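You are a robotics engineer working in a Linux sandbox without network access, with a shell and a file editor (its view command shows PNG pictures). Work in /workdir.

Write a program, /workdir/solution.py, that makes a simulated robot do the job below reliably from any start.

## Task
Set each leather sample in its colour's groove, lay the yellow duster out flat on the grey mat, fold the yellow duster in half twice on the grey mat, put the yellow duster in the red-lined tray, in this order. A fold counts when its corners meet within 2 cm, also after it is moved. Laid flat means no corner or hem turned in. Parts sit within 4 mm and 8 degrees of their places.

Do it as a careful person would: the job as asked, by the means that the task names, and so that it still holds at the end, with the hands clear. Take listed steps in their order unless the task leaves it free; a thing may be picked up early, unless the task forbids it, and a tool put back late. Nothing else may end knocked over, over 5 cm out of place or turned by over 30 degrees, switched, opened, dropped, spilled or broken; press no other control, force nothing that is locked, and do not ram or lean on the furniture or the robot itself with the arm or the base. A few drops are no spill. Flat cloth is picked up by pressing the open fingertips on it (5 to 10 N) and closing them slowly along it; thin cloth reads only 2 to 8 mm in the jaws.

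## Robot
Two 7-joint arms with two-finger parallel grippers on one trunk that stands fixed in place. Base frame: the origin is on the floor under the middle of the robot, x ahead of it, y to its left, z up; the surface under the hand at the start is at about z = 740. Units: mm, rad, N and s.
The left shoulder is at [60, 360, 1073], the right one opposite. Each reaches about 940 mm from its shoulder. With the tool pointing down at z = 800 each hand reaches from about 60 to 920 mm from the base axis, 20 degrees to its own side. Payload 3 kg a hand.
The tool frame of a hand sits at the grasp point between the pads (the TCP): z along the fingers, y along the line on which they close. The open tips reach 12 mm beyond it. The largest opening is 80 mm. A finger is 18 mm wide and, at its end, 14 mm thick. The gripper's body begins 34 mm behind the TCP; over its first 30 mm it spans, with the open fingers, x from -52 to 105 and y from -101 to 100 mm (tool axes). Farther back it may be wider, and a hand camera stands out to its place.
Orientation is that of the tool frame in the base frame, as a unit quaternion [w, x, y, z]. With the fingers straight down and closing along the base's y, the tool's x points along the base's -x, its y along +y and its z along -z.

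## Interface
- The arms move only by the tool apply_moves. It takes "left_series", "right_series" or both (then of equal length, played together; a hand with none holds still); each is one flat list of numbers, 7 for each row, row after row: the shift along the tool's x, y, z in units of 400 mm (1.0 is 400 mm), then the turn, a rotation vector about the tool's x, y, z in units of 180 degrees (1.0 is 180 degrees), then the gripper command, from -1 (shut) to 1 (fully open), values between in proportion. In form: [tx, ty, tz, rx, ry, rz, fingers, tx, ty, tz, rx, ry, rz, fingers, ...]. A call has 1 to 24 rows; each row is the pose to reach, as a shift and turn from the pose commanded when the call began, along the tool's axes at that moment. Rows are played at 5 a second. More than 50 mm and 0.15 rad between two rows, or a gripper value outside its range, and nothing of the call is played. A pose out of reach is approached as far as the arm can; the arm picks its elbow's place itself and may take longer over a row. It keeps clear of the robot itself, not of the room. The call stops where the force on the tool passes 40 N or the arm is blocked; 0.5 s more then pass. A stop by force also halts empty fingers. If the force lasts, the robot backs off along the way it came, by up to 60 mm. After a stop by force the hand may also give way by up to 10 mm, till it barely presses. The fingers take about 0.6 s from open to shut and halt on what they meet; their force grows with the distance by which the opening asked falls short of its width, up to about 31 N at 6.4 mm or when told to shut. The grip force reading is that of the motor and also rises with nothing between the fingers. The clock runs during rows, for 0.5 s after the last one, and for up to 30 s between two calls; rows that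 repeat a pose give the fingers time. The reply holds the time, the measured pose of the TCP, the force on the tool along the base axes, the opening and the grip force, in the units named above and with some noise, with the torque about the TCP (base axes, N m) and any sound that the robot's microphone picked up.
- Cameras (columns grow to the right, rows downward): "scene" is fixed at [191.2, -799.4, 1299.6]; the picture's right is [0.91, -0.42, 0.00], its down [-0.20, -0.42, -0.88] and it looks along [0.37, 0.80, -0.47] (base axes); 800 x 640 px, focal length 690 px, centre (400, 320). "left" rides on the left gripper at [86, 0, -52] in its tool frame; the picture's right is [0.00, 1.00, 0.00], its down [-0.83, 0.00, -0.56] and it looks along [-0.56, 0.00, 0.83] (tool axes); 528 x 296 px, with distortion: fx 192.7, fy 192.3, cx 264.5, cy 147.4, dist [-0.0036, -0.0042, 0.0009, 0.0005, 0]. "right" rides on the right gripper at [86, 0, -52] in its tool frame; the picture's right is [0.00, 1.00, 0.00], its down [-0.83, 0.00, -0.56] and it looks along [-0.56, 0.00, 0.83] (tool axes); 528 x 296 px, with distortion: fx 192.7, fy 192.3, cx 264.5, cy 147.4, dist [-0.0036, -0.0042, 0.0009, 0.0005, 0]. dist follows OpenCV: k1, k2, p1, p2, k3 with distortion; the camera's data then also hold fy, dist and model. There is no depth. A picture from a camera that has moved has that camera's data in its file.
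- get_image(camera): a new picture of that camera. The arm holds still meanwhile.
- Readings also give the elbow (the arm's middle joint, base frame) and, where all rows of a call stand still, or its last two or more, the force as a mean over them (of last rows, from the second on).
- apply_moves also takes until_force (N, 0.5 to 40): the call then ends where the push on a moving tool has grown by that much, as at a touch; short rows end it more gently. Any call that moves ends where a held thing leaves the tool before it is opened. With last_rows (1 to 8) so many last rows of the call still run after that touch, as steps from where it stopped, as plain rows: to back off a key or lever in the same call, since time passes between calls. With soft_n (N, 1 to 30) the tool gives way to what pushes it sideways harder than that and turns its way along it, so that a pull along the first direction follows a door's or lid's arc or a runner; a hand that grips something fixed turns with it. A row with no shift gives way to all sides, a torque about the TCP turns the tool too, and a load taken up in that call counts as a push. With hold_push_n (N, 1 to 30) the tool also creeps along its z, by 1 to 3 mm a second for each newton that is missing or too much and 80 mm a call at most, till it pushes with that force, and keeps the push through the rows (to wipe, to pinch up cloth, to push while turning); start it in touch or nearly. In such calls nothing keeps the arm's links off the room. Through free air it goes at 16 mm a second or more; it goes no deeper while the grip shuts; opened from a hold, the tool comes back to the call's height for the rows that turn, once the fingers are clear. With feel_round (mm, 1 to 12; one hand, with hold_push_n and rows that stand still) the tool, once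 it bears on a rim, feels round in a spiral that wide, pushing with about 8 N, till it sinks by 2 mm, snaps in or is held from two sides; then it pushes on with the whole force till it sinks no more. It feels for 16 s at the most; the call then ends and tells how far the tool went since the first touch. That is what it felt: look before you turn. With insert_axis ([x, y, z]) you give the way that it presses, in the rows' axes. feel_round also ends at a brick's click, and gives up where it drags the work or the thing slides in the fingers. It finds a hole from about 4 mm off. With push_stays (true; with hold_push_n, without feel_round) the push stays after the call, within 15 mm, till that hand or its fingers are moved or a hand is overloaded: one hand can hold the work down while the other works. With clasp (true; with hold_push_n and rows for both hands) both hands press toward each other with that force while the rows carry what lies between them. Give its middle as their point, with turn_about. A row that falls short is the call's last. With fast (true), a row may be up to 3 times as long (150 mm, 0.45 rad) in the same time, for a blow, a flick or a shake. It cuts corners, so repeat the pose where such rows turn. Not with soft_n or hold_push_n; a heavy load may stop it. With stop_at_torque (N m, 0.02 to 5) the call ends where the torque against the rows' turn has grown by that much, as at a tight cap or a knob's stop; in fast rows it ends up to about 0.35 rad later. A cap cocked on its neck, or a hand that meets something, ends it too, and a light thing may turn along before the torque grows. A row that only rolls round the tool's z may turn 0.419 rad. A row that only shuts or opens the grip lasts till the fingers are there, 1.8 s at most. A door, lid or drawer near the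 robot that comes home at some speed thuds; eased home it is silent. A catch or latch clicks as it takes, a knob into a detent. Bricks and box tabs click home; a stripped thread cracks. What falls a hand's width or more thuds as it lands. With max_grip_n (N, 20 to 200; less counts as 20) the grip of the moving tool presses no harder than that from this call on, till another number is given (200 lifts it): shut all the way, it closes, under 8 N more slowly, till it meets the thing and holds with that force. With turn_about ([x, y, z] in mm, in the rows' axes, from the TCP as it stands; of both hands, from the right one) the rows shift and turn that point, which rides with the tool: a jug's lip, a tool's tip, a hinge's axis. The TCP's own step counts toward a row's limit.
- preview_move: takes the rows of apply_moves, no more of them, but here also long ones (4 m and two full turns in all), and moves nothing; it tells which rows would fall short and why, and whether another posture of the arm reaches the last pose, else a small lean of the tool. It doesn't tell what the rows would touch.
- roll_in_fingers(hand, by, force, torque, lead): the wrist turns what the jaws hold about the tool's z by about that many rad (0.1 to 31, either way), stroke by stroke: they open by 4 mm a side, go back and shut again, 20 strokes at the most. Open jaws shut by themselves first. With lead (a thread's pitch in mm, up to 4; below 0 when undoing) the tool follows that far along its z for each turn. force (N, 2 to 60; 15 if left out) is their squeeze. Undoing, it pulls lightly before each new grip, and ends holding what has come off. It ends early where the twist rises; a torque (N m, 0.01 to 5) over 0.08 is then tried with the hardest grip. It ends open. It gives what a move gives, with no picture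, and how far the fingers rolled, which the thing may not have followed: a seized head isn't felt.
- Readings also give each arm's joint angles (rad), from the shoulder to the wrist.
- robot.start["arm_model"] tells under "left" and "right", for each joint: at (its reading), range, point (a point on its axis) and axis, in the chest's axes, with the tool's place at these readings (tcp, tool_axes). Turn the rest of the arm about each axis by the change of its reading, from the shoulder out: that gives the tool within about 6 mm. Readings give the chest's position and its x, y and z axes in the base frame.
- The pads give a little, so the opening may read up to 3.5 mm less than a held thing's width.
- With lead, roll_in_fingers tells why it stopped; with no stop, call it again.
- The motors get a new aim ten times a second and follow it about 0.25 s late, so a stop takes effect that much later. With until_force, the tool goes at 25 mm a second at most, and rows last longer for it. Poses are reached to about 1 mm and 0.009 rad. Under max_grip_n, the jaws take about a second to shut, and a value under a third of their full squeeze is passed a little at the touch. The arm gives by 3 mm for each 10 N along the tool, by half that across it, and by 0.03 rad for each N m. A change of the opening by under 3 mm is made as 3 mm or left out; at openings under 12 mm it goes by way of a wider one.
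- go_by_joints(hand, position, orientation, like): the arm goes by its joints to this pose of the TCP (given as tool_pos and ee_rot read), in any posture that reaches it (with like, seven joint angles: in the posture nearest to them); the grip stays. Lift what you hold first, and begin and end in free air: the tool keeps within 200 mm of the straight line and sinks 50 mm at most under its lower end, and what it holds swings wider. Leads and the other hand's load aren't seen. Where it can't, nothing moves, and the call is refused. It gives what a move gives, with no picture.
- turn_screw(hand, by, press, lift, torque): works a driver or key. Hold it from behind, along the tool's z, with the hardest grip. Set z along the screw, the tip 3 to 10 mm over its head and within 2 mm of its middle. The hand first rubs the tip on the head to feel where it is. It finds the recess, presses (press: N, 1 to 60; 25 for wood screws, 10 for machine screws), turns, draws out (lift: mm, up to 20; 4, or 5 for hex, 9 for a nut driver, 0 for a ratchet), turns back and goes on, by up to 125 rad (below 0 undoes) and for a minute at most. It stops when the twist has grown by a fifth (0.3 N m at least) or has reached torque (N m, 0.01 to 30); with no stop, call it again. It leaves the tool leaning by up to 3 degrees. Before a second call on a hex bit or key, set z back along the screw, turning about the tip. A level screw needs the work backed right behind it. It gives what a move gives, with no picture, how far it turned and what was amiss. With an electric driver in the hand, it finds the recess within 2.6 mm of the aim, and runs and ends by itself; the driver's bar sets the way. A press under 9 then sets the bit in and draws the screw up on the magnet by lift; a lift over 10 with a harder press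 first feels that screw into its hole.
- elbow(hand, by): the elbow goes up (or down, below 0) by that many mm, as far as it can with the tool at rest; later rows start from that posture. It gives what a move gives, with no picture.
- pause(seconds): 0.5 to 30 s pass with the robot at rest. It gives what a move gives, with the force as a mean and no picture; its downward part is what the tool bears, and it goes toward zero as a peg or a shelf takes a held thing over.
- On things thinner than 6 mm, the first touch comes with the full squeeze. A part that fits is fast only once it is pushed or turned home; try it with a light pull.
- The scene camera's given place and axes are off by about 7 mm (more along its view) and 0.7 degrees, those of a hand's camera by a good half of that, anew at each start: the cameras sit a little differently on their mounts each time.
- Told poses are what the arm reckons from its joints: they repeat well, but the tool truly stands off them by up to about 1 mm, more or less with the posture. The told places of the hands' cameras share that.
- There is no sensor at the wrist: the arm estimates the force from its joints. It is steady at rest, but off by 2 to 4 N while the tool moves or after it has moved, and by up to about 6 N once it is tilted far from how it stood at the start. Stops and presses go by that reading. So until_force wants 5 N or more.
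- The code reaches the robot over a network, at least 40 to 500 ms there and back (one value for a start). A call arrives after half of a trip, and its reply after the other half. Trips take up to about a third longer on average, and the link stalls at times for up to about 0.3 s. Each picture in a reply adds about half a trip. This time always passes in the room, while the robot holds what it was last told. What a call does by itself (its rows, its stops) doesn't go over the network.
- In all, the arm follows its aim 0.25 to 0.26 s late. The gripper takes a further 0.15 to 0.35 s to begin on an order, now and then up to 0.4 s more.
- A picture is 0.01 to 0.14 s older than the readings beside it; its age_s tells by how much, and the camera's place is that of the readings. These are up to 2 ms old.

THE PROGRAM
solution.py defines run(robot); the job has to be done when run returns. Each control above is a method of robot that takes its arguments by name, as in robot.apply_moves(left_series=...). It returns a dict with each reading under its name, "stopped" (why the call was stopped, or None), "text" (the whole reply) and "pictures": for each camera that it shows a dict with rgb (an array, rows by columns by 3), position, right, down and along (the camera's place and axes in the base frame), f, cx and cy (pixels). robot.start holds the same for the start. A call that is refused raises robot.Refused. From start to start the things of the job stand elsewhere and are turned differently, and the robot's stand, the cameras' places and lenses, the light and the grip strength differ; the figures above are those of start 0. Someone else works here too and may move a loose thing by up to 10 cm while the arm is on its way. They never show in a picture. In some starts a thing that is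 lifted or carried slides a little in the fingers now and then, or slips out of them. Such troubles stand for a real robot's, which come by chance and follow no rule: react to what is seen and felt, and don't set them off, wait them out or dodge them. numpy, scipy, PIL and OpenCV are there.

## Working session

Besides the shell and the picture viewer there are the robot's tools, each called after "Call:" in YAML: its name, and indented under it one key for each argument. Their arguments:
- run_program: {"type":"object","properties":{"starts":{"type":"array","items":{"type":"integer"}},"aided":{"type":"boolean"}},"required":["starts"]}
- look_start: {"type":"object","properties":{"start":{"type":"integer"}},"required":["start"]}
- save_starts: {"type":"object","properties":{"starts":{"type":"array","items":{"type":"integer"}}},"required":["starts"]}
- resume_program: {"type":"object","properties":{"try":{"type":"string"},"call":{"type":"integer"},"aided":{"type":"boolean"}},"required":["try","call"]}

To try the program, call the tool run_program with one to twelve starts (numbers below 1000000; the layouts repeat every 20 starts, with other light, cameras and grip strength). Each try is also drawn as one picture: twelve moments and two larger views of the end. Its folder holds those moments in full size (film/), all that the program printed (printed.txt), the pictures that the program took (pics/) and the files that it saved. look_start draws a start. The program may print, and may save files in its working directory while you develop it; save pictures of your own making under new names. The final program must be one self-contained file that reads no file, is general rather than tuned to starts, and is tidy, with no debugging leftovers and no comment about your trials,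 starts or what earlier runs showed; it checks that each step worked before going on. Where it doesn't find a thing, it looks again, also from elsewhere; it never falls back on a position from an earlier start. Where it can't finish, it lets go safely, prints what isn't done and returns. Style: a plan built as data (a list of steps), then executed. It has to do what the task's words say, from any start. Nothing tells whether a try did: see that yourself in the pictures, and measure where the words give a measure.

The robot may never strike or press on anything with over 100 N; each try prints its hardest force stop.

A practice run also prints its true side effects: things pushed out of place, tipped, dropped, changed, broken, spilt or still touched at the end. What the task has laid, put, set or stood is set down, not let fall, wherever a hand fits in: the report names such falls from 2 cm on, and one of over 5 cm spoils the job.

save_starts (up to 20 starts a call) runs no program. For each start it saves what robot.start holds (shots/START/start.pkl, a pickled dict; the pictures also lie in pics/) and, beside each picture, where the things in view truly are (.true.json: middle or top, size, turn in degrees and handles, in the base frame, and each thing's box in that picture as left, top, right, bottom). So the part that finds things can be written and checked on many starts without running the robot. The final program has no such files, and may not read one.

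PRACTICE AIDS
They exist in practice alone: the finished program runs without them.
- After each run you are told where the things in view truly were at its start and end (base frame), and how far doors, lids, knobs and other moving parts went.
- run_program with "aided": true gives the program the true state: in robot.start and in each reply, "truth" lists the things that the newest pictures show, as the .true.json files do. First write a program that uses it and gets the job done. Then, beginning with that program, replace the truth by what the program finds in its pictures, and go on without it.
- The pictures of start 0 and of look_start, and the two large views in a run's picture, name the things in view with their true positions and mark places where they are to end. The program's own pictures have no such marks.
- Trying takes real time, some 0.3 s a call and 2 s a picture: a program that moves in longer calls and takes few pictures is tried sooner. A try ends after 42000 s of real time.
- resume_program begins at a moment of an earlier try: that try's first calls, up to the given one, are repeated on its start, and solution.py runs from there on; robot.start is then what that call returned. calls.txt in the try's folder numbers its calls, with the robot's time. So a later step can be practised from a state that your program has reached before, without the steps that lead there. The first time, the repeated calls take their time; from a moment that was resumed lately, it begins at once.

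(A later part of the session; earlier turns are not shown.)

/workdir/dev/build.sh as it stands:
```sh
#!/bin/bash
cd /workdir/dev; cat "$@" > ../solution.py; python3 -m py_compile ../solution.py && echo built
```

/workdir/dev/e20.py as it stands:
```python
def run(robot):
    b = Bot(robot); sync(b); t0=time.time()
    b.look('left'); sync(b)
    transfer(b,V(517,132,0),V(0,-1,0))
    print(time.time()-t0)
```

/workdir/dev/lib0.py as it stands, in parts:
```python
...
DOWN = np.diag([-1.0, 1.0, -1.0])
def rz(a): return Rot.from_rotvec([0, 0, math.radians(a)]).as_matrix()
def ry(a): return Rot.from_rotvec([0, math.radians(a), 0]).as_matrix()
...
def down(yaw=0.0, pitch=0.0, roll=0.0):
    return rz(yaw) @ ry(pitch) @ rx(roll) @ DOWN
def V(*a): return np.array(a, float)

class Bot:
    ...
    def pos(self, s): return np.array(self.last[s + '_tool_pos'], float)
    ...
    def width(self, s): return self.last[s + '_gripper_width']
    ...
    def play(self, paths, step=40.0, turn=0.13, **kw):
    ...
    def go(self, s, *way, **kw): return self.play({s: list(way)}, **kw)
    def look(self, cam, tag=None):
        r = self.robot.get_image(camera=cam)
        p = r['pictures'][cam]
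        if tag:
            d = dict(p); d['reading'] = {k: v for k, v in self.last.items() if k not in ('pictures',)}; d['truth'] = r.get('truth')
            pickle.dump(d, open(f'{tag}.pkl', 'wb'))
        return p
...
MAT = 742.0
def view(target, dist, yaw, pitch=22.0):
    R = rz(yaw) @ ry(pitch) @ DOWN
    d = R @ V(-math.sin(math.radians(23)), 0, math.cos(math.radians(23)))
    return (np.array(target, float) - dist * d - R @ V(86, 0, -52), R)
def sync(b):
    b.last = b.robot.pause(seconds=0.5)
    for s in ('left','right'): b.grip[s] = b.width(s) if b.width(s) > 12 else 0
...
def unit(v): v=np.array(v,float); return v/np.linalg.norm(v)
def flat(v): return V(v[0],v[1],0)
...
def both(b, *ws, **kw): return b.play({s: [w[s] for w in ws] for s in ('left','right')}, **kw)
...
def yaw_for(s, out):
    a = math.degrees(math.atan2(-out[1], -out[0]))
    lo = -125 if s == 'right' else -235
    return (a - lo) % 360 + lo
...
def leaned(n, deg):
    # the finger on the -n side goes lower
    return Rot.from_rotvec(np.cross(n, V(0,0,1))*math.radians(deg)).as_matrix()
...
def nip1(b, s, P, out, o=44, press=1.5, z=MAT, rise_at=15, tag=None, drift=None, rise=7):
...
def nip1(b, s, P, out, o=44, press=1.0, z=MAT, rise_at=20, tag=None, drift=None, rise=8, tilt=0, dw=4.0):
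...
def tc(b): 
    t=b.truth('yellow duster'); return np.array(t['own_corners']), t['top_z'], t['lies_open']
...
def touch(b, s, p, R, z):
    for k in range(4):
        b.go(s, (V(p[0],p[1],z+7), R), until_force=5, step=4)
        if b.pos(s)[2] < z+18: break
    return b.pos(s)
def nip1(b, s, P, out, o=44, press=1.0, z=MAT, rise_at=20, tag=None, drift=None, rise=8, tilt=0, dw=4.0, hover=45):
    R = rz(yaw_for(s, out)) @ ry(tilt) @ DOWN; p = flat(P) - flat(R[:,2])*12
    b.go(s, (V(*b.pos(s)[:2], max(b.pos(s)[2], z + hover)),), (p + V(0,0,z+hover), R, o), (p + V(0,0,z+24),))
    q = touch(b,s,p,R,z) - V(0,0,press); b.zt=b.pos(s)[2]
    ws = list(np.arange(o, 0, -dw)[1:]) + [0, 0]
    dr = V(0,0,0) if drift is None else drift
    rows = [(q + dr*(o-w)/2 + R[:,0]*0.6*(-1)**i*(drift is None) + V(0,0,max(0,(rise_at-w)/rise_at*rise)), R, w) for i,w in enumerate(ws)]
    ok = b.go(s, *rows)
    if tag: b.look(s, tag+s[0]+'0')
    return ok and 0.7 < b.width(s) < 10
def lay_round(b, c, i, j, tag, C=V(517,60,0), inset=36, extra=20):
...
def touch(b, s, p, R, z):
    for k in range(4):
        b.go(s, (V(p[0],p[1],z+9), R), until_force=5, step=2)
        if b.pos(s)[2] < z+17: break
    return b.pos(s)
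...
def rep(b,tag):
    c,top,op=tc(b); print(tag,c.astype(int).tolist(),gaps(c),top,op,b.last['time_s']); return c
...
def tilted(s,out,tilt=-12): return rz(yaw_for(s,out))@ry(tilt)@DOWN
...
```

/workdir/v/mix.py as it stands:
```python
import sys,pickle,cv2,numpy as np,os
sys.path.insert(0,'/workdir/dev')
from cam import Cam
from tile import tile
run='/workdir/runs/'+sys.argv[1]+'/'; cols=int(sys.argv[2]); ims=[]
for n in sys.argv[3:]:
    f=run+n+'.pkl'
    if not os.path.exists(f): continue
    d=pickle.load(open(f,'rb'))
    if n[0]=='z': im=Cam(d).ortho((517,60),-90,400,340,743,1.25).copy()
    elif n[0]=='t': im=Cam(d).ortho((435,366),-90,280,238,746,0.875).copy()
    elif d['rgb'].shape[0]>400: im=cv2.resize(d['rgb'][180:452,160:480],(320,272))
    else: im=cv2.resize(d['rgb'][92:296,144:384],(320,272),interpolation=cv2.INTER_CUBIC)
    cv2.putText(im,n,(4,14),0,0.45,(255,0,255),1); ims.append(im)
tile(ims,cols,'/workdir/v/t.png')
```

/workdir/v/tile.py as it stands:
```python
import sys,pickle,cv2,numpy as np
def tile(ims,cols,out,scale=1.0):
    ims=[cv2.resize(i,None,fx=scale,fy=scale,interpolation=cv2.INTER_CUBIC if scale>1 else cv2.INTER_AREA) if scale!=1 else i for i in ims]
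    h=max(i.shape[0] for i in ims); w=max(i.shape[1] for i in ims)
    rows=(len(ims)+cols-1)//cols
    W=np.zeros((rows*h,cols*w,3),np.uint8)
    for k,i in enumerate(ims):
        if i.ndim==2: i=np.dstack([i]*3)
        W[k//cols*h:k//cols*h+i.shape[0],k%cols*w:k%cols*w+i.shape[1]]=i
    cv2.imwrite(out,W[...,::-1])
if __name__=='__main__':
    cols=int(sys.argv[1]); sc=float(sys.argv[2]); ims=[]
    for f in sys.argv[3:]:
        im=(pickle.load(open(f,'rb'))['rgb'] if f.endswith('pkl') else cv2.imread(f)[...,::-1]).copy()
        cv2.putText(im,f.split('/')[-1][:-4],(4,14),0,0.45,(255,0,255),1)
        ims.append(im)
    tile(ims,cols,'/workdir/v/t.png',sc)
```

View /workdir/v/t.png

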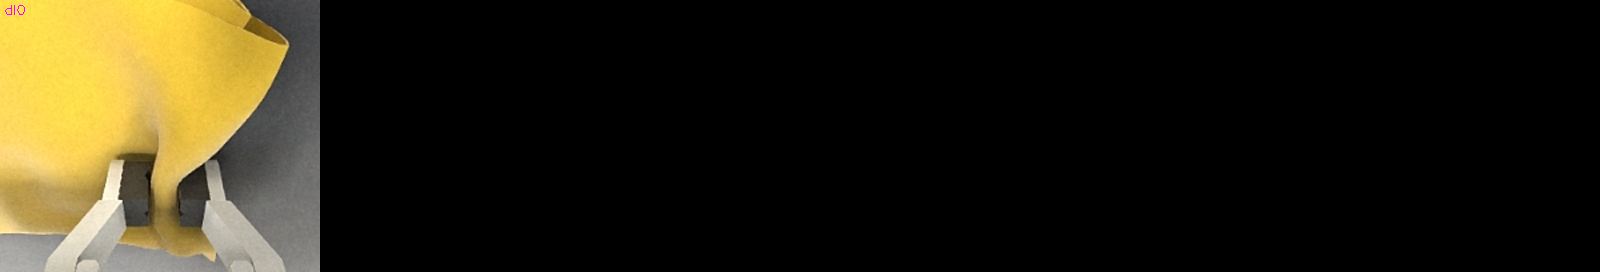

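```bash
cd /workdir; sed -i 's/return ok and 0.7 < b.width(s) < 10/return ok and 0.7 < b.width(s) < 18/' dev/lib0.py; dev/build.sh lib0.py e20.py
```

```text
built
```

Call:
resume_program:
  try: "023_start0"
  call: 148
  aided: true

```text
start 0: the program ran to its end; ended at 292 s after 15 calls; force stops 0; side effects: none; picture: runs/025_start0/film.png
truly, at the start (base frame, mm): grooved sample board middle [410.0, -253.0, 746.0], turned -92.0 degrees; tan leather sample middle [680.0, -247.0, 745.0], turned -104.0 degrees; black leather sample middle [544.0, -278.0, 745.0], turned -98.0 degrees; red leather sample middle [678.0, -319.0, 745.0], turned 60.0 degrees; teal leather sample middle [543.0, -163.0, 745.0], turned -90.0 degrees; brown studded leather sample middle [561.0, -335.0, 745.0], turned -89.0 degrees; silver glitter leather sample middle [559.0, -234.0, 745.0], turned -80.0 degrees; pink glitter leather sample middle [698.0, -171.0, 746.0], turned 162.0 degrees; yellow duster middle [708.0, 388.0, 757.0], its own corners [[816.0, 420.0, 741.0], [794.0, 338.0, 748.0], [585.0, 387.0, 741.0], [716.0, 471.0, 742.0]], 27% lying open; grey mat top [517.0, 60.0, 742.0], turned 90.0 degrees; cloth tray top [435.0, 366.0, 744.0], turned -92.0 degrees; sample leaflet middle [863.0, -224.0, 873.0], turned -92.0 degrees; red-lined tray middle [435.0, 366.0, 752.0], turned -92.0 degrees; blue-lined tray middle [682.0, -505.0, 750.0], turned -90.0 degrees; folded teal t-shirt middle [473.0, -502.0, 771.0], turned -89.0 degrees
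truly, at the end (base frame, mm): grooved sample board middle [410.0, -253.0, 746.0], turned -92.0 degrees; tan leather sample middle [680.0, -247.0, 745.0], turned -104.0 degrees; black leather sample middle [544.0, -278.0, 745.0], turned -98.0 degrees; red leather sample middle [678.0, -319.0, 745.0], turned 60.0 degrees; teal leather sample middle [543.0, -164.0, 745.0], turned -91.0 degrees; brown studded leather sample middle [561.0, -335.0, 745.0], turned -89.0 degrees; silver glitter leather sample middle [559.0, -234.0, 745.0], turned -80.0 degrees; pink glitter leather sample middle [698.0, -171.0, 746.0], turned 162.0 degrees; yellow duster middle [443.0, 327.0, 759.0], its own corners [[468.0, 201.0, 744.0], [481.0, 207.0, 763.0], [389.0, 292.0, 765.0], [373.0, 292.0, 753.0]], 29% lying open; grey mat top [517.0, 60.0, 742.0], turned 90.0 degrees; cloth tray top [435.0, 366.0, 744.0], turned -92.0 degrees; red-lined tray middle [435.0, 366.0, 752.0], turned -92.0 degrees; folded teal t-shirt middle [473.0, -502.0, 771.0], turned -89.0 degrees; folded teal t-shirt middle [476.0, -498.0, 750.0], turned -91.0 degrees; blue-lined tray middle [682.0, -505.0, 750.0], turned -90.0 degrees; sample leaflet middle [863.0, -224.0, 873.0], turned -92.0 degrees
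756.4 10.7
pinched [[446, -20, 746], [443, -21, 748], [442, -12, 749], [448, -4, 742]] [17.  9.  4. 12.  9. 19.] 767.0 0.24 277.2
hang [[484, 160, 743], [478, 154, 754], [402, 220, 779], [394, 280, 777]] [154. 104.  14.  61. 108. 153.] 925.0 0.12 282.2
laid [[466, 199, 745], [479, 205, 765], [389, 292, 765], [372, 290, 753]] [131. 125.  25.  21. 122. 137.] 792.0 0.27 287.6
tray [[468, 201, 744], [481, 207, 763], [389, 292, 765], [373, 292, 753]] [132. 125.  24.  20. 122. 138.] 789.0 0.29 291.7
64.6077389717102
```

```bash
cd /workdir/v; python3 mix.py 025_start0 4 d_s dl1 dl3 t
```

```text
(no output)
```

View /workdir/v/t.png

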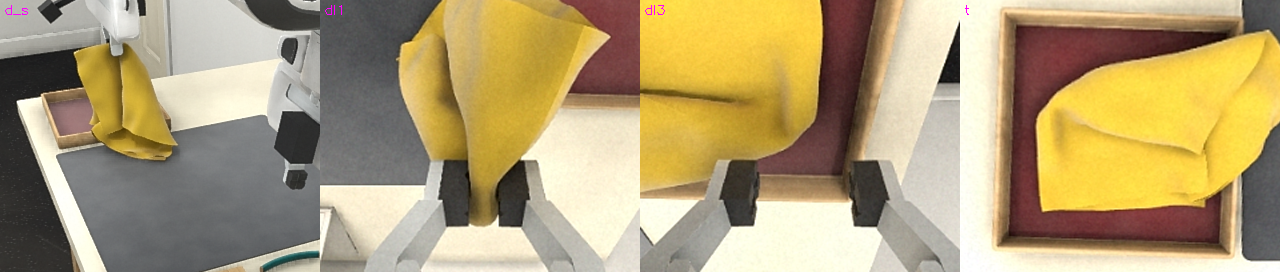

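```bash
cd /workdir; cat >> dev/lib0.py <<'EOF'
def transfer(b,P,n,T=V(435,366,744),tag='d'):
    if not nip1(b,'left',P+12*n,V(0,1,0),48,tag=tag,drift=0.75*n,z=MAT+4,rise_at=24,rise=9): print('MISS',b.width('left')); return False
    print(b.zt,b.width('left')); rep(b,'pinched'); R=down(-90)
    def at(x,z,g=None): return (V(T[0]+x,T[1],z),R,g)
    b.go('left',(V(*(b.pos('left')+50*n)[:2],860),),(V(*(b.pos('left')+60*n)[:2],935),),step=20); rep(b,'hang'); b.look('scene',tag+'_s'); b.look('left',tag+'l1')
    b.go('left',at(-120,935),at(-105,895),step=25);b.look('scene',tag+'_s2'); b.go('left',at(20,785),at(52,770),step=12); rep(b,'laid')
    b.go('left',at(53,770,15),at(54,770,36),at(60,770,36),at(60,820,36),step=10); b.look('left',tag+'l3')
    b.go('left',view(T,260,0)+(80,)); b.look('left','t'); rep(b,'tray')
EOF
sed -i 's/transfer(b,V(517,132,0),V(0,-1,0))/transfer(b,V(590,55,0),V(-1,0,0))/' dev/e20.py; dev/build.sh lib0.py e20.py
```

```text
built
```

Call:
resume_program:
  try: "023_start0"
  call: 148
  aided: true

```text
start 0: the program ran to its end; ended at 297 s after 17 calls; force stops 0; side effects: none; picture: runs/026_start0/film.png
truly, at the start (base frame, mm): grooved sample board middle [410.0, -253.0, 746.0], turned -92.0 degrees; tan leather sample middle [680.0, -247.0, 745.0], turned -104.0 degrees; black leather sample middle [544.0, -278.0, 745.0], turned -98.0 degrees; red leather sample middle [678.0, -319.0, 745.0], turned 60.0 degrees; teal leather sample middle [543.0, -163.0, 745.0], turned -90.0 degrees; brown studded leather sample middle [561.0, -335.0, 745.0], turned -89.0 degrees; silver glitter leather sample middle [559.0, -234.0, 745.0], turned -80.0 degrees; pink glitter leather sample middle [698.0, -171.0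, 746.0], turned 162.0 degrees; yellow duster middle [708.0, 388.0, 757.0], its own corners [[816.0, 420.0, 741.0], [794.0, 338.0, 748.0], [585.0, 387.0, 741.0], [716.0, 471.0, 742.0]], 27% lying open; grey mat top [517.0, 60.0, 742.0], turned 90.0 degrees; cloth tray top [435.0, 366.0, 744.0], turned -92.0 degrees; sample leaflet middle [863.0, -224.0, 873.0], turned -92.0 degrees; red-lined tray middle [435.0, 366.0, 752.0], turned -92.0 degrees; blue-lined tray middle [682.0, -505.0, 750.0], turned -90.0 degrees; folded teal t-shirt middle [473.0, -502.0, 771.0], turned -89.0 degrees
truly, at the end (base frame, mm): grooved sample board middle [410.0, -253.0, 746.0], turned -92.0 degrees; tan leather sample middle [680.0, -247.0, 745.0], turned -104.0 degrees; black leather sample middle [544.0, -278.0, 745.0], turned -98.0 degrees; red leather sample middle [678.0, -319.0, 745.0], turned 60.0 degrees; teal leather sample middle [543.0, -164.0, 745.0], turned -91.0 degrees; brown studded leather sample middle [561.0, -335.0, 745.0], turned -89.0 degrees; silver glitter leather sample middle [559.0, -234.0, 745.0], turned -80.0 degrees; pink glitter leather sample middle [698.0, -171.0, 746.0], turned 162.0 degrees; yellow duster middle [413.0, 383.0, 757.0], its own corners [[343.0, 308.0, 766.0], [381.0, 325.0, 754.0], [366.0, 307.0, 745.0], [341.0, 356.0, 751.0]], 26% lying open; grey mat top [517.0, 60.0, 742.0], turned 90.0 degrees; cloth tray top [435.0, 366.0, 744.0], turned -92.0 degrees; red-lined tray middle [435.0, 366.0, 752.0], turned -92.0 degrees; folded teal t-shirt middle [473.0, -502.0, 771.0], turned -89.0 degrees; folded teal t-shirt middle [476.0, -498.0, 750.0], turned -91.0 degrees; blue-lined tray middle [682.0, -505.0, 750.0], turned -90.0 degrees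; sample leaflet middle [863.0, -224.0, 873.0], turned -92.0 degrees
756.5 1.9
pinched [[446, -17, 745], [443, -19, 748], [448, -12, 748], [448, -3, 742]] [14.  9.  5. 11.  6. 18.] 770.0 0.26 279.0
hang [[452, 16, 745], [515, 20, 772], [513, 14, 794], [466, 43, 744]] [30. 23. 69. 74. 78. 61.] 938.0 0.14 281.9
laid [[343, 310, 770], [396, 327, 763], [377, 311, 750], [341, 357, 751]] [51. 28. 56. 58. 39. 64.] 810.0 0.24 290.8
tray [[343, 308, 766], [381, 325, 754], [366, 307, 745], [341, 356, 751]] [50. 25. 43. 55. 31. 51.] 792.0 0.26 296.5
68.02597069740295
```

```bash
cd /workdir/v; python3 mix.py 026_start0 5 dl0 d_s dl1 dl3 t
```

```text
(no output)
```

View /workdir/v/t.png

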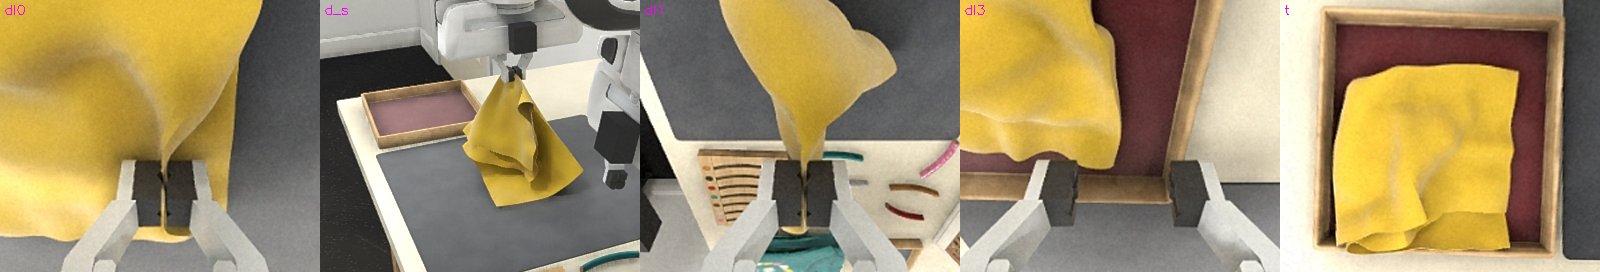

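```bash
cd /workdir; cat >> dev/lib0.py <<'EOF'
def scoop2(b, s, P, n, out, span=42, gap=12, lean=2.3, press=1.5, z=MAT, tag=None, rise_at=24, rise=9):
    R = leaned(n, lean) @ down(yaw_for(s, out)); o=span+gap; p = flat(P) + n*(span-o/2) - flat(R[:,2])*12
    b.go(s, (V(*b.pos(s)[:2], max(b.pos(s)[2], z + 55)),), (p + V(0,0,z+55), R, o), (p + V(0,0,z+24),))
    q = touch(b,s,p,R,z+1) - V(0,0,press); b.zt=b.pos(s)[2]
    ws = list(np.arange(o, 0, -4.0)[1:]) + [0, 0]; k=math.tan(math.radians(lean))
    rows = [(q + n*(o-w)/2*0.9 + V(0,0,-(o-w)/2*k+max(0,(rise_at-w)/rise_at*rise)), R, w) for i,w in enumerate(ws)]
    ok = b.go(s, *rows)
    if tag: b.look(s, tag+s[0]+'0')
    return ok and 0.7 < b.width(s) < 22
def transfer(b,P,n,T=V(435,366,744),tag='d'):
    if not scoop2(b,'left',P,n,V(0,1,0),tag=tag): print('MISS',b.width('left')); return False
    print(b.zt,b.width('left')); rep(b,'pinched'); R=down(-90)
    def at(x,z,g=None): return (V(T[0]+x,T[1],z),R,g)
    b.go('left',(V(*(b.pos('left')+50*n)[:2],860),),(V(*(b.pos('left')+60*n)[:2],925),),step=20); rep(b,'hang'); b.look('scene',tag+'_s'); b.look('left',tag+'l1')
    b.go('left',at(-110,925),at(-95,890),step=25);b.look('scene',tag+'_s2'); b.go('left',at(20,785),at(50,770),step=12); rep(b,'laid')
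    b.go('left',at(51,770,20),at(52,770,40),at(58,770,40),at(58,820,40),step=10); b.look('left',tag+'l3')
    b.go('left',view(T,260,0)+(80,)); b.look('left','t'); rep(b,'tray')
EOF
dev/build.sh lib0.py e20.py
```

```text
built
```

Call:
resume_program:
  try: "023_start0"
  call: 148
  aided: true

```text
start 0: the program ran to its end; ended at 296 s after 17 calls; force stops 0; side effects: none; picture: runs/027_start0/film.png
truly, at the start (base frame, mm): grooved sample board middle [410.0, -253.0, 746.0], turned -92.0 degrees; tan leather sample middle [680.0, -247.0, 745.0], turned -104.0 degrees; black leather sample middle [544.0, -278.0, 745.0], turned -98.0 degrees; red leather sample middle [678.0, -319.0, 745.0], turned 60.0 degrees; teal leather sample middle [543.0, -163.0, 745.0], turned -90.0 degrees; brown studded leather sample middle [561.0, -335.0, 745.0], turned -89.0 degrees; silver glitter leather sample middle [559.0, -234.0, 745.0], turned -80.0 degrees; pink glitter leather sample middle [698.0, -171.0, 746.0], turned 162.0 degrees; yellow duster middle [708.0, 388.0, 757.0], its own corners [[816.0, 420.0, 741.0], [794.0, 338.0, 748.0], [585.0, 387.0, 741.0], [716.0, 471.0, 742.0]], 27% lying open; grey mat top [517.0, 60.0, 742.0], turned 90.0 degrees; cloth tray top [435.0, 366.0, 744.0], turned -92.0 degrees; sample leaflet middle [863.0, -224.0, 873.0], turned -92.0 degrees; red-lined tray middle [435.0, 366.0, 752.0], turned -92.0 degrees; blue-lined tray middle [682.0, -505.0, 750.0], turned -90.0 degrees; folded teal t-shirt middle [473.0, -502.0, 771.0], turned -89.0 degrees
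truly, at the end (base frame, mm): grooved sample board middle [410.0, -253.0, 746.0], turned -92.0 degrees; tan leather sample middle [680.0, -247.0, 745.0], turned -104.0 degrees; black leather sample middle [544.0, -278.0, 745.0], turned -98.0 degrees; red leather sample middle [678.0, -319.0, 745.0], turned 60.0 degrees; teal leather sample middle [543.0, -164.0, 745.0], turned -91.0 degrees; brown studded leather sample middle [561.0, -335.0, 745.0], turned -89.0 degrees; silver glitter leather sample middle [559.0, -234.0, 745.0], turned -80.0 degrees; pink glitter leather sample middle [698.0, -171.0, 746.0], turned 162.0 degrees; yellow duster middle [415.0, 379.0, 758.0], its own corners [[334.0, 317.0, 768.0], [404.0, 332.0, 760.0], [390.0, 273.0, 745.0], [344.0, 340.0, 754.0]], 28% lying open; grey mat top [517.0, 60.0, 742.0], turned 90.0 degrees; cloth tray top [435.0, 366.0, 744.0], turned -92.0 degrees; red-lined tray middle [435.0, 366.0, 752.0], turned -92.0 degrees; folded teal t-shirt middle [473.0, -502.0, 771.0], turned -89.0 degrees; folded teal t-shirt middle [476.0, -498.0, 750.0], turned -91.0 degrees; blue-lined tray middle [682.0, -505.0, 750.0], turned -90.0 degrees; sample leaflet middle [863.0, -224.0, 873.0], turned -92.0 degrees
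755.5 1.9
pinched [[448, -18, 745], [444, -19, 747], [442, -13, 748], [449, -4, 742]] [14.  6.  5. 13.  8. 17.] 773.0 0.24 278.6
hang [[450, -4, 746], [501, 9, 782], [505, -10, 807], [456, 16, 744]] [21. 32. 64. 84. 82. 59.] 935.0 0.15 281.4
laid [[333, 315, 768], [406, 332, 758], [390, 275, 745], [344, 340, 756]] [30. 61. 76. 80. 73. 63.] 811.0 0.26 290.1
tray [[334, 317, 768], [404, 332, 760], [390, 273, 745], [344, 340, 754]] [29. 62. 72. 82. 75. 61.] 791.0 0.28 295.9
68.12611889839172
```

```bash
cd /workdir/v; python3 mix.py 027_start0 5 dl0 d_s dl1 dl3 t
```

```text
(no output)
```

View /workdir/v/t.png

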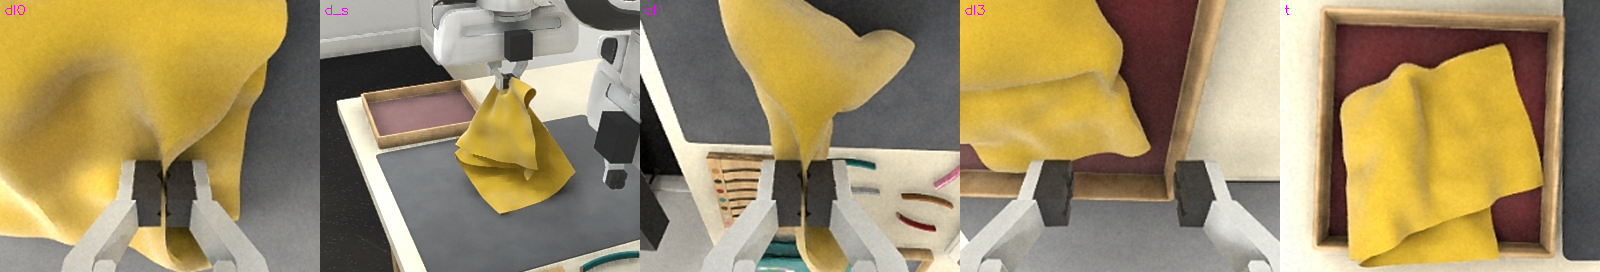

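```bash
cd /workdir; python3 - <<'EOF'
s=open('dev/lib0.py').read()
s=s.replace("""    ok = b.go(s, *rows)
    if tag: b.look(s, tag+s[0]+'0')
    return ok and 0.7 < b.width(s) < 22""","""    k=sum(w>=22 for w in ws); b.go(s,*rows[:k]); b.look(s,tag+s[0]+'a'); dz=V(0,0,rows[k-1][0][2]-b.pos(s)[2]); rows=[(r[0]-dz,)+r[1:] for r in rows[k:]]
    ok = b.go(s, *rows)
    if tag: b.look(s, tag+s[0]+'0')
    return ok and 0.7 < b.width(s) < 22""").replace("V(0,1,0),tag=tag): print","V(0,1,0),tag=tag,rise_at=10,rise=6): print")
open('dev/lib0.py','w').write(s)
EOF
dev/build.sh lib0.py e20.py
```

```text
built
```

Call:
resume_program:
  try: "023_start0"
  call: 148
  aided: true

```text
start 0: the program ran to its end; ended at 297 s after 19 calls; force stops 0; side effects: none; picture: runs/028_start0/film.png
truly, at the start (base frame, mm): grooved sample board middle [410.0, -253.0, 746.0], turned -92.0 degrees; tan leather sample middle [680.0, -247.0, 745.0], turned -104.0 degrees; black leather sample middle [544.0, -278.0, 745.0], turned -98.0 degrees; red leather sample middle [678.0, -319.0, 745.0], turned 60.0 degrees; teal leather sample middle [543.0, -163.0, 745.0], turned -90.0 degrees; brown studded leather sample middle [561.0, -335.0, 745.0], turned -89.0 degrees; silver glitter leather sample middle [559.0, -234.0, 745.0], turned -80.0 degrees; pink glitter leather sample middle [698.0, -171.0, 746.0], turned 162.0 degrees; yellow duster middle [708.0, 388.0, 757.0], its own corners [[816.0, 420.0, 741.0], [794.0, 338.0, 748.0], [585.0, 387.0, 741.0], [716.0, 471.0, 742.0]], 27% lying open; grey mat top [517.0, 60.0, 742.0], turned 90.0 degrees; cloth tray top [435.0, 366.0, 744.0], turned -92.0 degrees; sample leaflet middle [863.0, -224.0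, 873.0], turned -92.0 degrees; red-lined tray middle [435.0, 366.0, 752.0], turned -92.0 degrees; blue-lined tray middle [682.0, -505.0, 750.0], turned -90.0 degrees; folded teal t-shirt middle [473.0, -502.0, 771.0], turned -89.0 degrees
truly, at the end (base frame, mm): grooved sample board middle [410.0, -253.0, 746.0], turned -92.0 degrees; tan leather sample middle [680.0, -247.0, 745.0], turned -104.0 degrees; black leather sample middle [544.0, -278.0, 745.0], turned -98.0 degrees; red leather sample middle [678.0, -319.0, 745.0], turned 60.0 degrees; teal leather sample middle [543.0, -164.0, 745.0], turned -91.0 degrees; brown studded leather sample middle [561.0, -335.0, 745.0], turned -89.0 degrees; silver glitter leather sample middle [559.0, -234.0, 745.0], turned -80.0 degrees; pink glitter leather sample middle [698.0, -171.0, 746.0], turned 162.0 degrees; yellow duster middle [416.0, 378.0, 753.0], its own corners [[327.0, 324.0, 770.0], [360.0, 323.0, 761.0], [378.0, 288.0, 745.0], [340.0, 343.0, 764.0]], 28% lying open; grey mat top [517.0, 60.0, 742.0], turned 90.0 degrees; cloth tray top [435.0, 366.0, 744.0], turned -92.0 degrees; red-lined tray middle [435.0, 366.0, 752.0], turned -92.0 degrees; folded teal t-shirt middle [473.0, -502.0, 771.0], turned -89.0 degrees; folded teal t-shirt middle [476.0, -498.0, 750.0], turned -91.0 degrees; blue-lined tray middle [682.0, -505.0, 750.0], turned -90.0 degrees; sample leaflet middle [863.0, -224.0, 873.0], turned -92.0 degrees
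755.5 2.1
pinched [[447, -19, 745], [443, -20, 747], [442, -14, 748], [449, -4, 742]] [15.  6.  5. 14.  8. 18.] 771.0 0.24 279.5
hang [[449, -5, 746], [499, 6, 783], [505, -11, 809], [455, 15, 744]] [21. 32. 63. 86. 85. 59.] 937.0 0.15 282.4
laid [[327, 322, 769], [364, 322, 763], [383, 288, 745], [340, 342, 764]] [24. 43. 37. 72. 70. 31.] 782.0 0.26 291.3
tray [[327, 324, 770], [360, 323, 761], [378, 288, 745], [340, 343, 764]] [24. 42. 34. 69. 67. 28.] 774.0 0.28 297.0
69.00769519805908
```

```bash
cd /workdir/v; python3 mix.py 028_start0 5 dla dl0 d_s dl1 t
```

```text
(no output)
```

View /workdir/v/t.png

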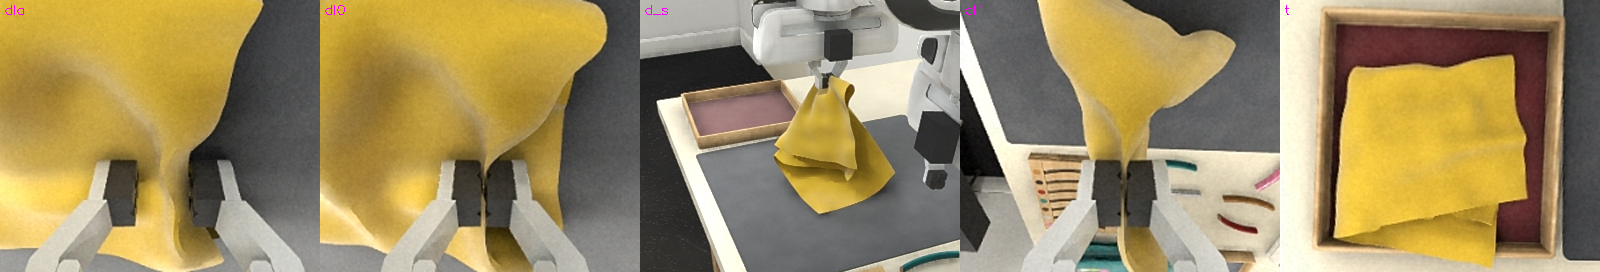

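```bash
cd /workdir; cat >> dev/lib0.py <<'EOF'
def tp(c,D,g=None,yaw=0,tilt=-13):
    d=rz(yaw)@V(0,1,0)
    return {'left':(V(*c)+d*D/2,rz(-90+yaw)@ry(tilt)@DOWN,g),'right':(V(*c)-d*D/2,rz(90+yaw)@ry(tilt)@DOWN,g)}
def fold2(b,c,C=V(517,60,0),o=48,back=14,tag='c',W=149,taut=4):
    hem,other='left','right'
    k=np.argsort(c[:,1]); Rm=c[k[:2]].mean(0); Lm=c[k[2:]].mean(0); e=unit(flat(Lm-Rm)); n=V(e[1],-e[0],0)
    H=flat(Rm+Lm)/2; R=tilted(hem,-n,-13); R2=tilted(other,n,-13)
    b.play({hem:[(V(400,260,850),R)], other:[(V(620,-200,900),R2)]})
    if back:
        p=H+20*n-flat(R[:,2])*12
        b.go(hem,(p+V(0,0,MAT+45),R,o),(p+V(0,0,MAT+22),)); q=touch(b,hem,p,R,MAT+2)-V(0,0,1)
        b.go(hem,(q,),(q+back*n,),(q+(back+1)*n,),(q+(back+2)*n,),(q+(back+2)*n+V(0,0,10),),step=4); b.look(hem,tag+'p')
    ok=nip1(b,hem,H+9*n,-n,o,tag=tag,tilt=-13,hover=24,z=MAT+1); print(b.zt,b.width(hem))
    if not ok: return False
    ok=nip1(b,other,H+(W-12)*n,n,o,tag=tag,tilt=-13,hover=40,z=MAT+2); print(b.zt,b.width(other)); rep(b,'pinched')
    if not ok: return False
    D=np.linalg.norm(b.pos('left')-b.pos('right'))+taut; print('D',D); m=(b.pos('left')+b.pos('right'))/2
    def pr(x,z,g=None): return tp((C[0]+x,C[1],z),D,g)
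    both(b,tp((m[0],m[1],905),D,yaw=90),step=20)
    both(b,*[tp((m[0]+(C[0]-130-m[0])*f,C[1],905),D,yaw=90*(1-f)) for f in np.linspace(0,1,16)[1:]],pr(-130,904)); rep(b,'hang'); b.look('scene',tag+'_s')
    both(b,pr(10,781),pr(55,764),step=15); rep(b,'laid')
    both(b,pr(55,764,15),pr(55,764,40),pr(55,765,40),pr(55,810,40),step=10)
    b.look('left',tag+'l3'); b.look('right',tag+'r3'); rep(b,'fold2')
    b.last=b.robot.pause(seconds=1.5)
    return D
def regrasp(b,c,D,span=24,gap=14,lean=2.0,tag='d'):
    n=V(-1,0,0); o=span+gap; W=tp(flat(c)+n*(span-o/2),D)
    W={s:(p,leaned(n,lean)@R) for s,(p,R,g) in W.items()}
    b.play({s:[(p+V(0,0,MAT+55),R,o),(p+V(0,0,MAT+24),)] for s,(p,R) in W.items()})
    Q={s:touch(b,s,p,R,MAT+2)-V(0,0,1) for s,(p,R) in W.items()}; print([q[2] for q in Q.values()])
    ws=list(np.linspace(o,8,9)[1:])
    b.play({s:[(Q[s]+n*(o-w)/2*0.9,R,w) for w in ws]+[(Q[s]+n*((o-8)/2*0.9+i),R,8) for i in (1,0,1)]+[(Q[s]+n*((o-8)/2*0.9+2)+V(0,0,z),R,0) for z in (0,2,5,8)] for s,(p,R) in W.items()})
    for s in W: b.look(s,tag+s[0]+'0')
    print(b.width('left'),b.width('right')); rep(b,'regrasp')
def carry(b,D,T=V(435,366,744),tag='d'):
    m=(b.pos('left')+b.pos('right'))/2
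    def pr(x,z,g=None): return tp((T[0]+x,T[1],z),D,g)
    both(b,tp((m[0]-60,m[1],850),D),tp((m[0]-90,m[1],930),D),step=20); rep(b,'hang'); b.look('scene',tag+'_s')
    both(b,pr(-110,930),pr(-100,900),step=25); both(b,pr(20,785),pr(52,768),step=12); rep(b,'laid'); print(b.pos('right'))
    both(b,pr(53,768,20),pr(54,768,36),pr(60,768,36),pr(60,830,36),step=10)
    b.play({'left':[view(T,260,0)+(80,)],'right':[(V(480,-100,900),)]}); b.look('left','t'); rep(b,'tray')
EOF
cat > dev/e21.py <<'EOF'
def run(robot):
    b = Bot(robot); sync(b); t0=time.time()
    b.look('left'); sync(b)
    D=fold2(b,tc(b)[0],back=15)
    if D:
        regrasp(b,V(517+55+16,60,0),D); carry(b,D)
    print(time.time()-t0)
EOF
dev/build.sh lib0.py e21.py
```

```text
built
```

Call:
resume_program:
  try: "021_start0"
  call: 121
  aided: true

```text
start 0: the program ran to its end; ended at 289 s after 37 calls; force stops 0; side effects: none; picture: runs/029_start0/film.png
truly, at the start (base frame, mm): grooved sample board middle [410.0, -253.0, 746.0], turned -92.0 degrees; tan leather sample middle [680.0, -247.0, 745.0], turned -104.0 degrees; black leather sample middle [544.0, -278.0, 745.0], turned -98.0 degrees; red leather sample middle [678.0, -319.0, 745.0], turned 60.0 degrees; teal leather sample middle [543.0, -163.0, 745.0], turned -90.0 degrees; brown studded leather sample middle [561.0, -335.0, 745.0], turned -89.0 degrees; silver glitter leather sample middle [559.0, -234.0, 745.0], turned -80.0 degrees; pink glitter leather sample middle [698.0, -171.0, 746.0], turned 162.0 degrees; yellow duster middle [708.0, 388.0, 757.0], its own corners [[816.0, 420.0, 741.0], [794.0, 338.0, 748.0], [585.0, 387.0, 741.0], [716.0, 471.0, 742.0]], 27% lying open; grey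 mat top [517.0, 60.0, 742.0], turned 90.0 degrees; cloth tray top [435.0, 366.0, 744.0], turned -92.0 degrees; sample leaflet middle [863.0, -224.0, 873.0], turned -92.0 degrees; red-lined tray middle [435.0, 366.0, 752.0], turned -92.0 degrees; blue-lined tray middle [682.0, -505.0, 750.0], turned -90.0 degrees; folded teal t-shirt middle [473.0, -502.0, 771.0], turned -89.0 degrees
truly, at the end (base frame, mm): grooved sample board middle [410.0, -253.0, 746.0], turned -92.0 degrees; tan leather sample middle [680.0, -247.0, 745.0], turned -104.0 degrees; black leather sample middle [544.0, -278.0, 745.0], turned -98.0 degrees; red leather sample middle [678.0, -319.0, 745.0], turned 60.0 degrees; teal leather sample middle [543.0, -164.0, 745.0], turned -91.0 degrees; brown studded leather sample middle [561.0, -335.0, 745.0], turned -89.0 degrees; silver glitter leather sample middle [559.0, -234.0, 745.0], turned -80.0 degrees; pink glitter leather sample middle [698.0, -171.0, 746.0], turned 162.0 degrees; yellow duster middle [417.0, 348.0, 755.0], its own corners [[315.0, 337.0, 765.0], [316.0, 339.0, 778.0], [356.0, 433.0, 746.0], [368.0, 436.0, 753.0]], 29% lying open; grey mat top [517.0, 60.0, 742.0], turned 90.0 degrees; cloth tray top [435.0, 366.0, 744.0], turned -92.0 degrees; red-lined tray middle [435.0, 366.0, 752.0], turned -92.0 degrees; sample leaflet middle [863.0, -224.0, 873.0], turned -92.0 degrees; folded teal t-shirt middle [473.0, -502.0, 771.0], turned -89.0 degrees
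757.0 1.9
756.6 2.1
pinched [[436, 194, 743], [447, -79, 750], [445, -73, 751], [441, 185, 745]] [ 10.   6. 273. 258. 267. 264.] 769.0 0.47 245.9
D 137.7045249795234
hang [[419, 72, 745], [413, 48, 743], [381, 119, 759], [396, 118, 762]] [54. 80. 25. 15. 62. 74.] 905.0 0.11 252.2
laid [[422, 50, 743], [410, 30, 743], [443, 128, 743], [450, 115, 754]] [ 72. 103.  23.  18.  81.  95.] 776.0 0.27 256.6
fold2 [[423, 50, 743], [409, 30, 743], [441, 129, 743], [448, 116, 754]] [ 71. 104.  24.  18.  81.  95.] 775.0 0.28 259.1
[np.float64(755.5), np.float64(756.1)]
1.9 2.2
regrasp [[423, 50, 743], [409, 30, 743], [441, 127, 743], [448, 113, 753]] [ 69. 102.  24.  19.  79.  92.] 775.0 0.27 270.5
hang [[464, 46, 747], [446, 35, 748], [475, 121, 787], [476, 119, 791]] [86. 99. 21.  5. 86. 99.] 933.0 0.09 273.9
laid [[314, 337, 765], [316, 339, 777], [356, 433, 746], [369, 436, 754]] [114. 107.  12.  16. 106. 113.] 781.0 0.27 282.4
[487.4 296.5 767.4]
tray [[315, 337, 765], [316, 339, 778], [356, 433, 746], [368, 436, 753]] [113. 107.  13.  14. 106. 113.] 781.0 0.29 289.1
170.54906368255615
```

```bash
cd /workdir/v; python3 mix.py 029_start0 4 cl0 c_s cl3 cr3 dl0 dr0 d_s t
```

```text
(no output)
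```

View /workdir/v/t.png

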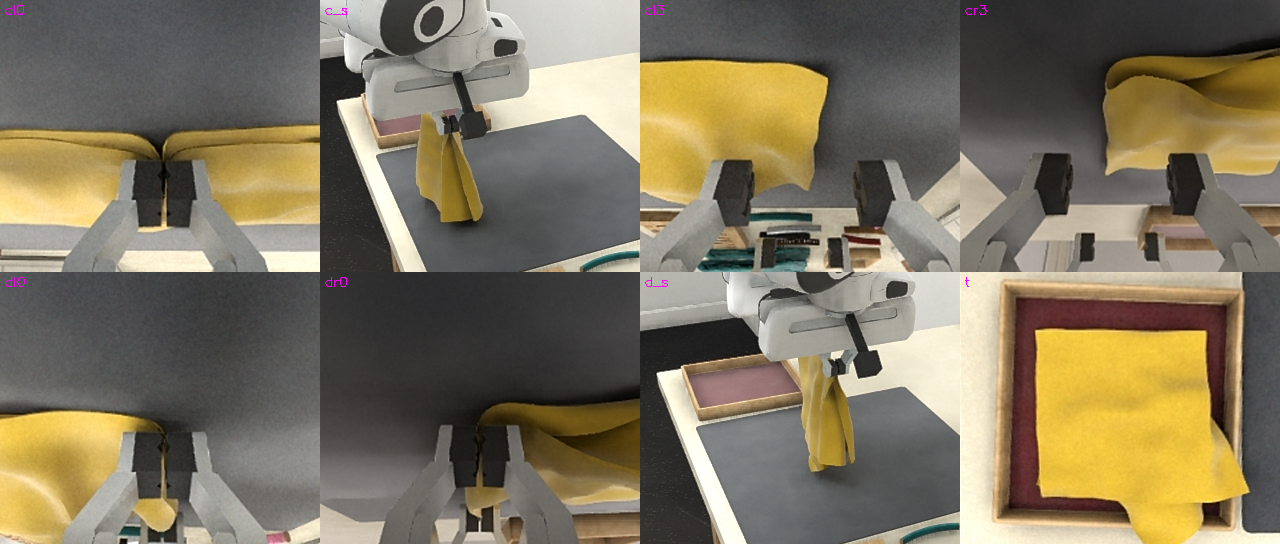

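```bash
cd /workdir; cat >> dev/lib0.py <<'EOF'
def nip1(b, s, P, out, o=44, press=1.0, z=MAT, tag=None, drift=None, tilt=0, hover=45):
    R = rz(yaw_for(s, out)) @ ry(tilt) @ DOWN; p = flat(P) - flat(R[:,2])*12
    b.go(s, (V(*b.pos(s)[:2], max(b.pos(s)[2], z + hover)),), (p + V(0,0,z+hover), R, o), (p + V(0,0,z+22),))
    q = touch(b,s,p,R,z) - V(0,0,press); b.zt=b.pos(s)[2]
    ws = list(np.linspace(o, 10, 1+round((o-10)/4))[1:]) + [10,10,0,0,0,0]; up=[0]*(len(ws)-4)+[3,6,8,9]
    dr = V(0,0,0) if drift is None else drift
    rows = [(q + dr*(o-w)/2 + R[:,0]*0.6*(-1)**i + V(0,0,up[i]), R, w) for i,w in enumerate(ws)]
    ok = b.go(s, *rows)
    if tag: b.look(s, tag+s[0]+'0')
    return ok and 0.7 < b.width(s) < 18
EOF
python3 - <<'EOF'
s=open('dev/lib0.py').read()
s=s.replace("ok=nip1(b,hem,H+9*n,-n,o,tag=tag,tilt=-13","ok=nip1(b,hem,H+12*n,-n,o,tag=tag,tilt=-13").replace("W=149,taut=4","W=149,taut=2").replace("for z in (0,2,5,8)]","for z in (2,5,7,8)]")
open('dev/lib0.py','w').write(s)
EOF
sed -i 's/back=15/back=26/' dev/e21.py; dev/build.sh lib0.py e21.py
```

```text
built
```

Call:
resume_program:
  try: "021_start0"
  call: 121
  aided: true

```text
start 0: the program ran to its end; ended at 290 s after 37 calls; force stops 0; side effects: none; picture: runs/030_start0/film.png
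truly, at the start (base frame, mm): grooved sample board middle [410.0, -253.0, 746.0], turned -92.0 degrees; tan leather sample middle [680.0, -247.0, 745.0], turned -104.0 degrees; black leather sample middle [544.0, -278.0, 745.0], turned -98.0 degrees; red leather sample middle [678.0, -319.0, 745.0], turned 60.0 degrees; teal leather sample middle [543.0, -163.0, 745.0], turned -90.0 degrees; brown studded leather sample middle [561.0, -335.0, 745.0], turned -89.0 degrees; silver glitter leather sample middle [559.0, -234.0, 745.0], turned -80.0 degrees; pink glitter leather sample middle [698.0, -171.0, 746.0], turned 162.0 degrees; yellow duster middle [708.0, 388.0, 757.0], its own corners [[816.0, 420.0, 741.0], [794.0, 338.0, 748.0], [585.0, 387.0, 741.0], [716.0, 471.0, 742.0]], 27% lying open; grey mat top [517.0, 60.0, 742.0], turned 90.0 degrees; cloth tray top [435.0, 366.0, 744.0], turned -92.0 degrees; sample leaflet middle [863.0, -224.0, 873.0], turned -92.0 degrees; red-lined tray middle [435.0, 366.0, 752.0], turned -92.0 degrees; blue-lined tray middle [682.0, -505.0, 750.0], turned -90.0 degrees; folded teal t-shirt middle [473.0, -502.0, 771.0], turned -89.0 degrees
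truly, at the end (base frame, mm): grooved sample board middle [410.0, -253.0, 746.0], turned -92.0 degrees; tan leather sample middle [680.0, -247.0, 745.0], turned -104.0 degrees; black leather sample middle [544.0, -278.0, 745.0], turned -98.0 degrees; red leather sample middle [678.0, -319.0, 745.0], turned 60.0 degrees; teal leather sample middle [543.0, -164.0, 745.0], turned -91.0 degrees; brown studded leather sample middle [561.0, -335.0, 745.0], turned -89.0 degrees; silver glitter leather sample middle [559.0, -234.0, 745.0], turned -80.0 degrees; pink glitter leather sample middle [698.0, -171.0, 746.0], turned 162.0 degrees; yellow duster middle [428.0, 368.0, 750.0], its own corners [[356.0, 441.0, 749.0], [357.0, 442.0, 750.0], [357.0, 437.0, 750.0], [374.0, 429.0, 744.0]], 26% lying open; grey mat top [517.0, 60.0, 742.0], turned 90.0 degrees; cloth tray top [436.0, 366.0, 744.0], turned -92.0 degrees; red-lined tray middle [436.0, 366.0, 752.0], turned -92.0 degrees; sample leaflet middle [863.0, -224.0, 873.0], turned -92.0 degrees; folded teal t-shirt middle [473.0, -502.0, 771.0], turned -89.0 degrees
757.0 2.4
756.7 3.0
pinched [[435, 190, 744], [444, -72, 748], [445, -67, 749], [444, 179, 745]] [ 14.   5. 262. 246. 257. 251.] 776.0 0.46 247.3
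D 131.3032868878436
hang [[408, 134, 758], [377, 129, 758], [385, 117, 760], [405, 121, 767]] [16. 15. 31. 22. 29. 30.] 907.0 0.1 253.5
laid [[444, 134, 746], [440, 132, 750], [437, 122, 746], [465, 124, 742]] [24. 11.  6. 28. 14. 27.] 777.0 0.25 257.8
fold2 [[444, 134, 746], [439, 132, 751], [436, 121, 746], [464, 123, 743]] [23. 12.  7. 28. 15. 28.] 777.0 0.25 260.2
[np.float64(755.9), np.float64(756.2)]
2.2 2.4
regrasp [[442, 134, 746], [442, 135, 749], [438, 126, 745], [464, 124, 742]] [24. 11.  3. 26.  9. 26.] 779.0 0.25 272.2
hang [[495, 132, 785], [464, 126, 788], [465, 120, 788], [488, 115, 793]] [20.  6. 32. 24. 32. 27.] 933.0 0.09 275.6
laid [[356, 441, 748], [356, 442, 750], [357, 438, 750], [373, 429, 744]] [21.  4.  2. 19.  4. 22.] 780.0 0.25 284.0
[486.1 300.2 767.7]
tray [[356, 441, 749], [357, 442, 750], [357, 437, 750], [374, 429, 744]] [22.  5.  2. 20.  4. 22.] 776.0 0.26 289.9
180.15337562561035
```

```bash
cd /workdir/v; python3 mix.py 030_start0 4 cp cl0 cl3 cr3 dl0 dr0 d_s t
```

```text
(no output)
```

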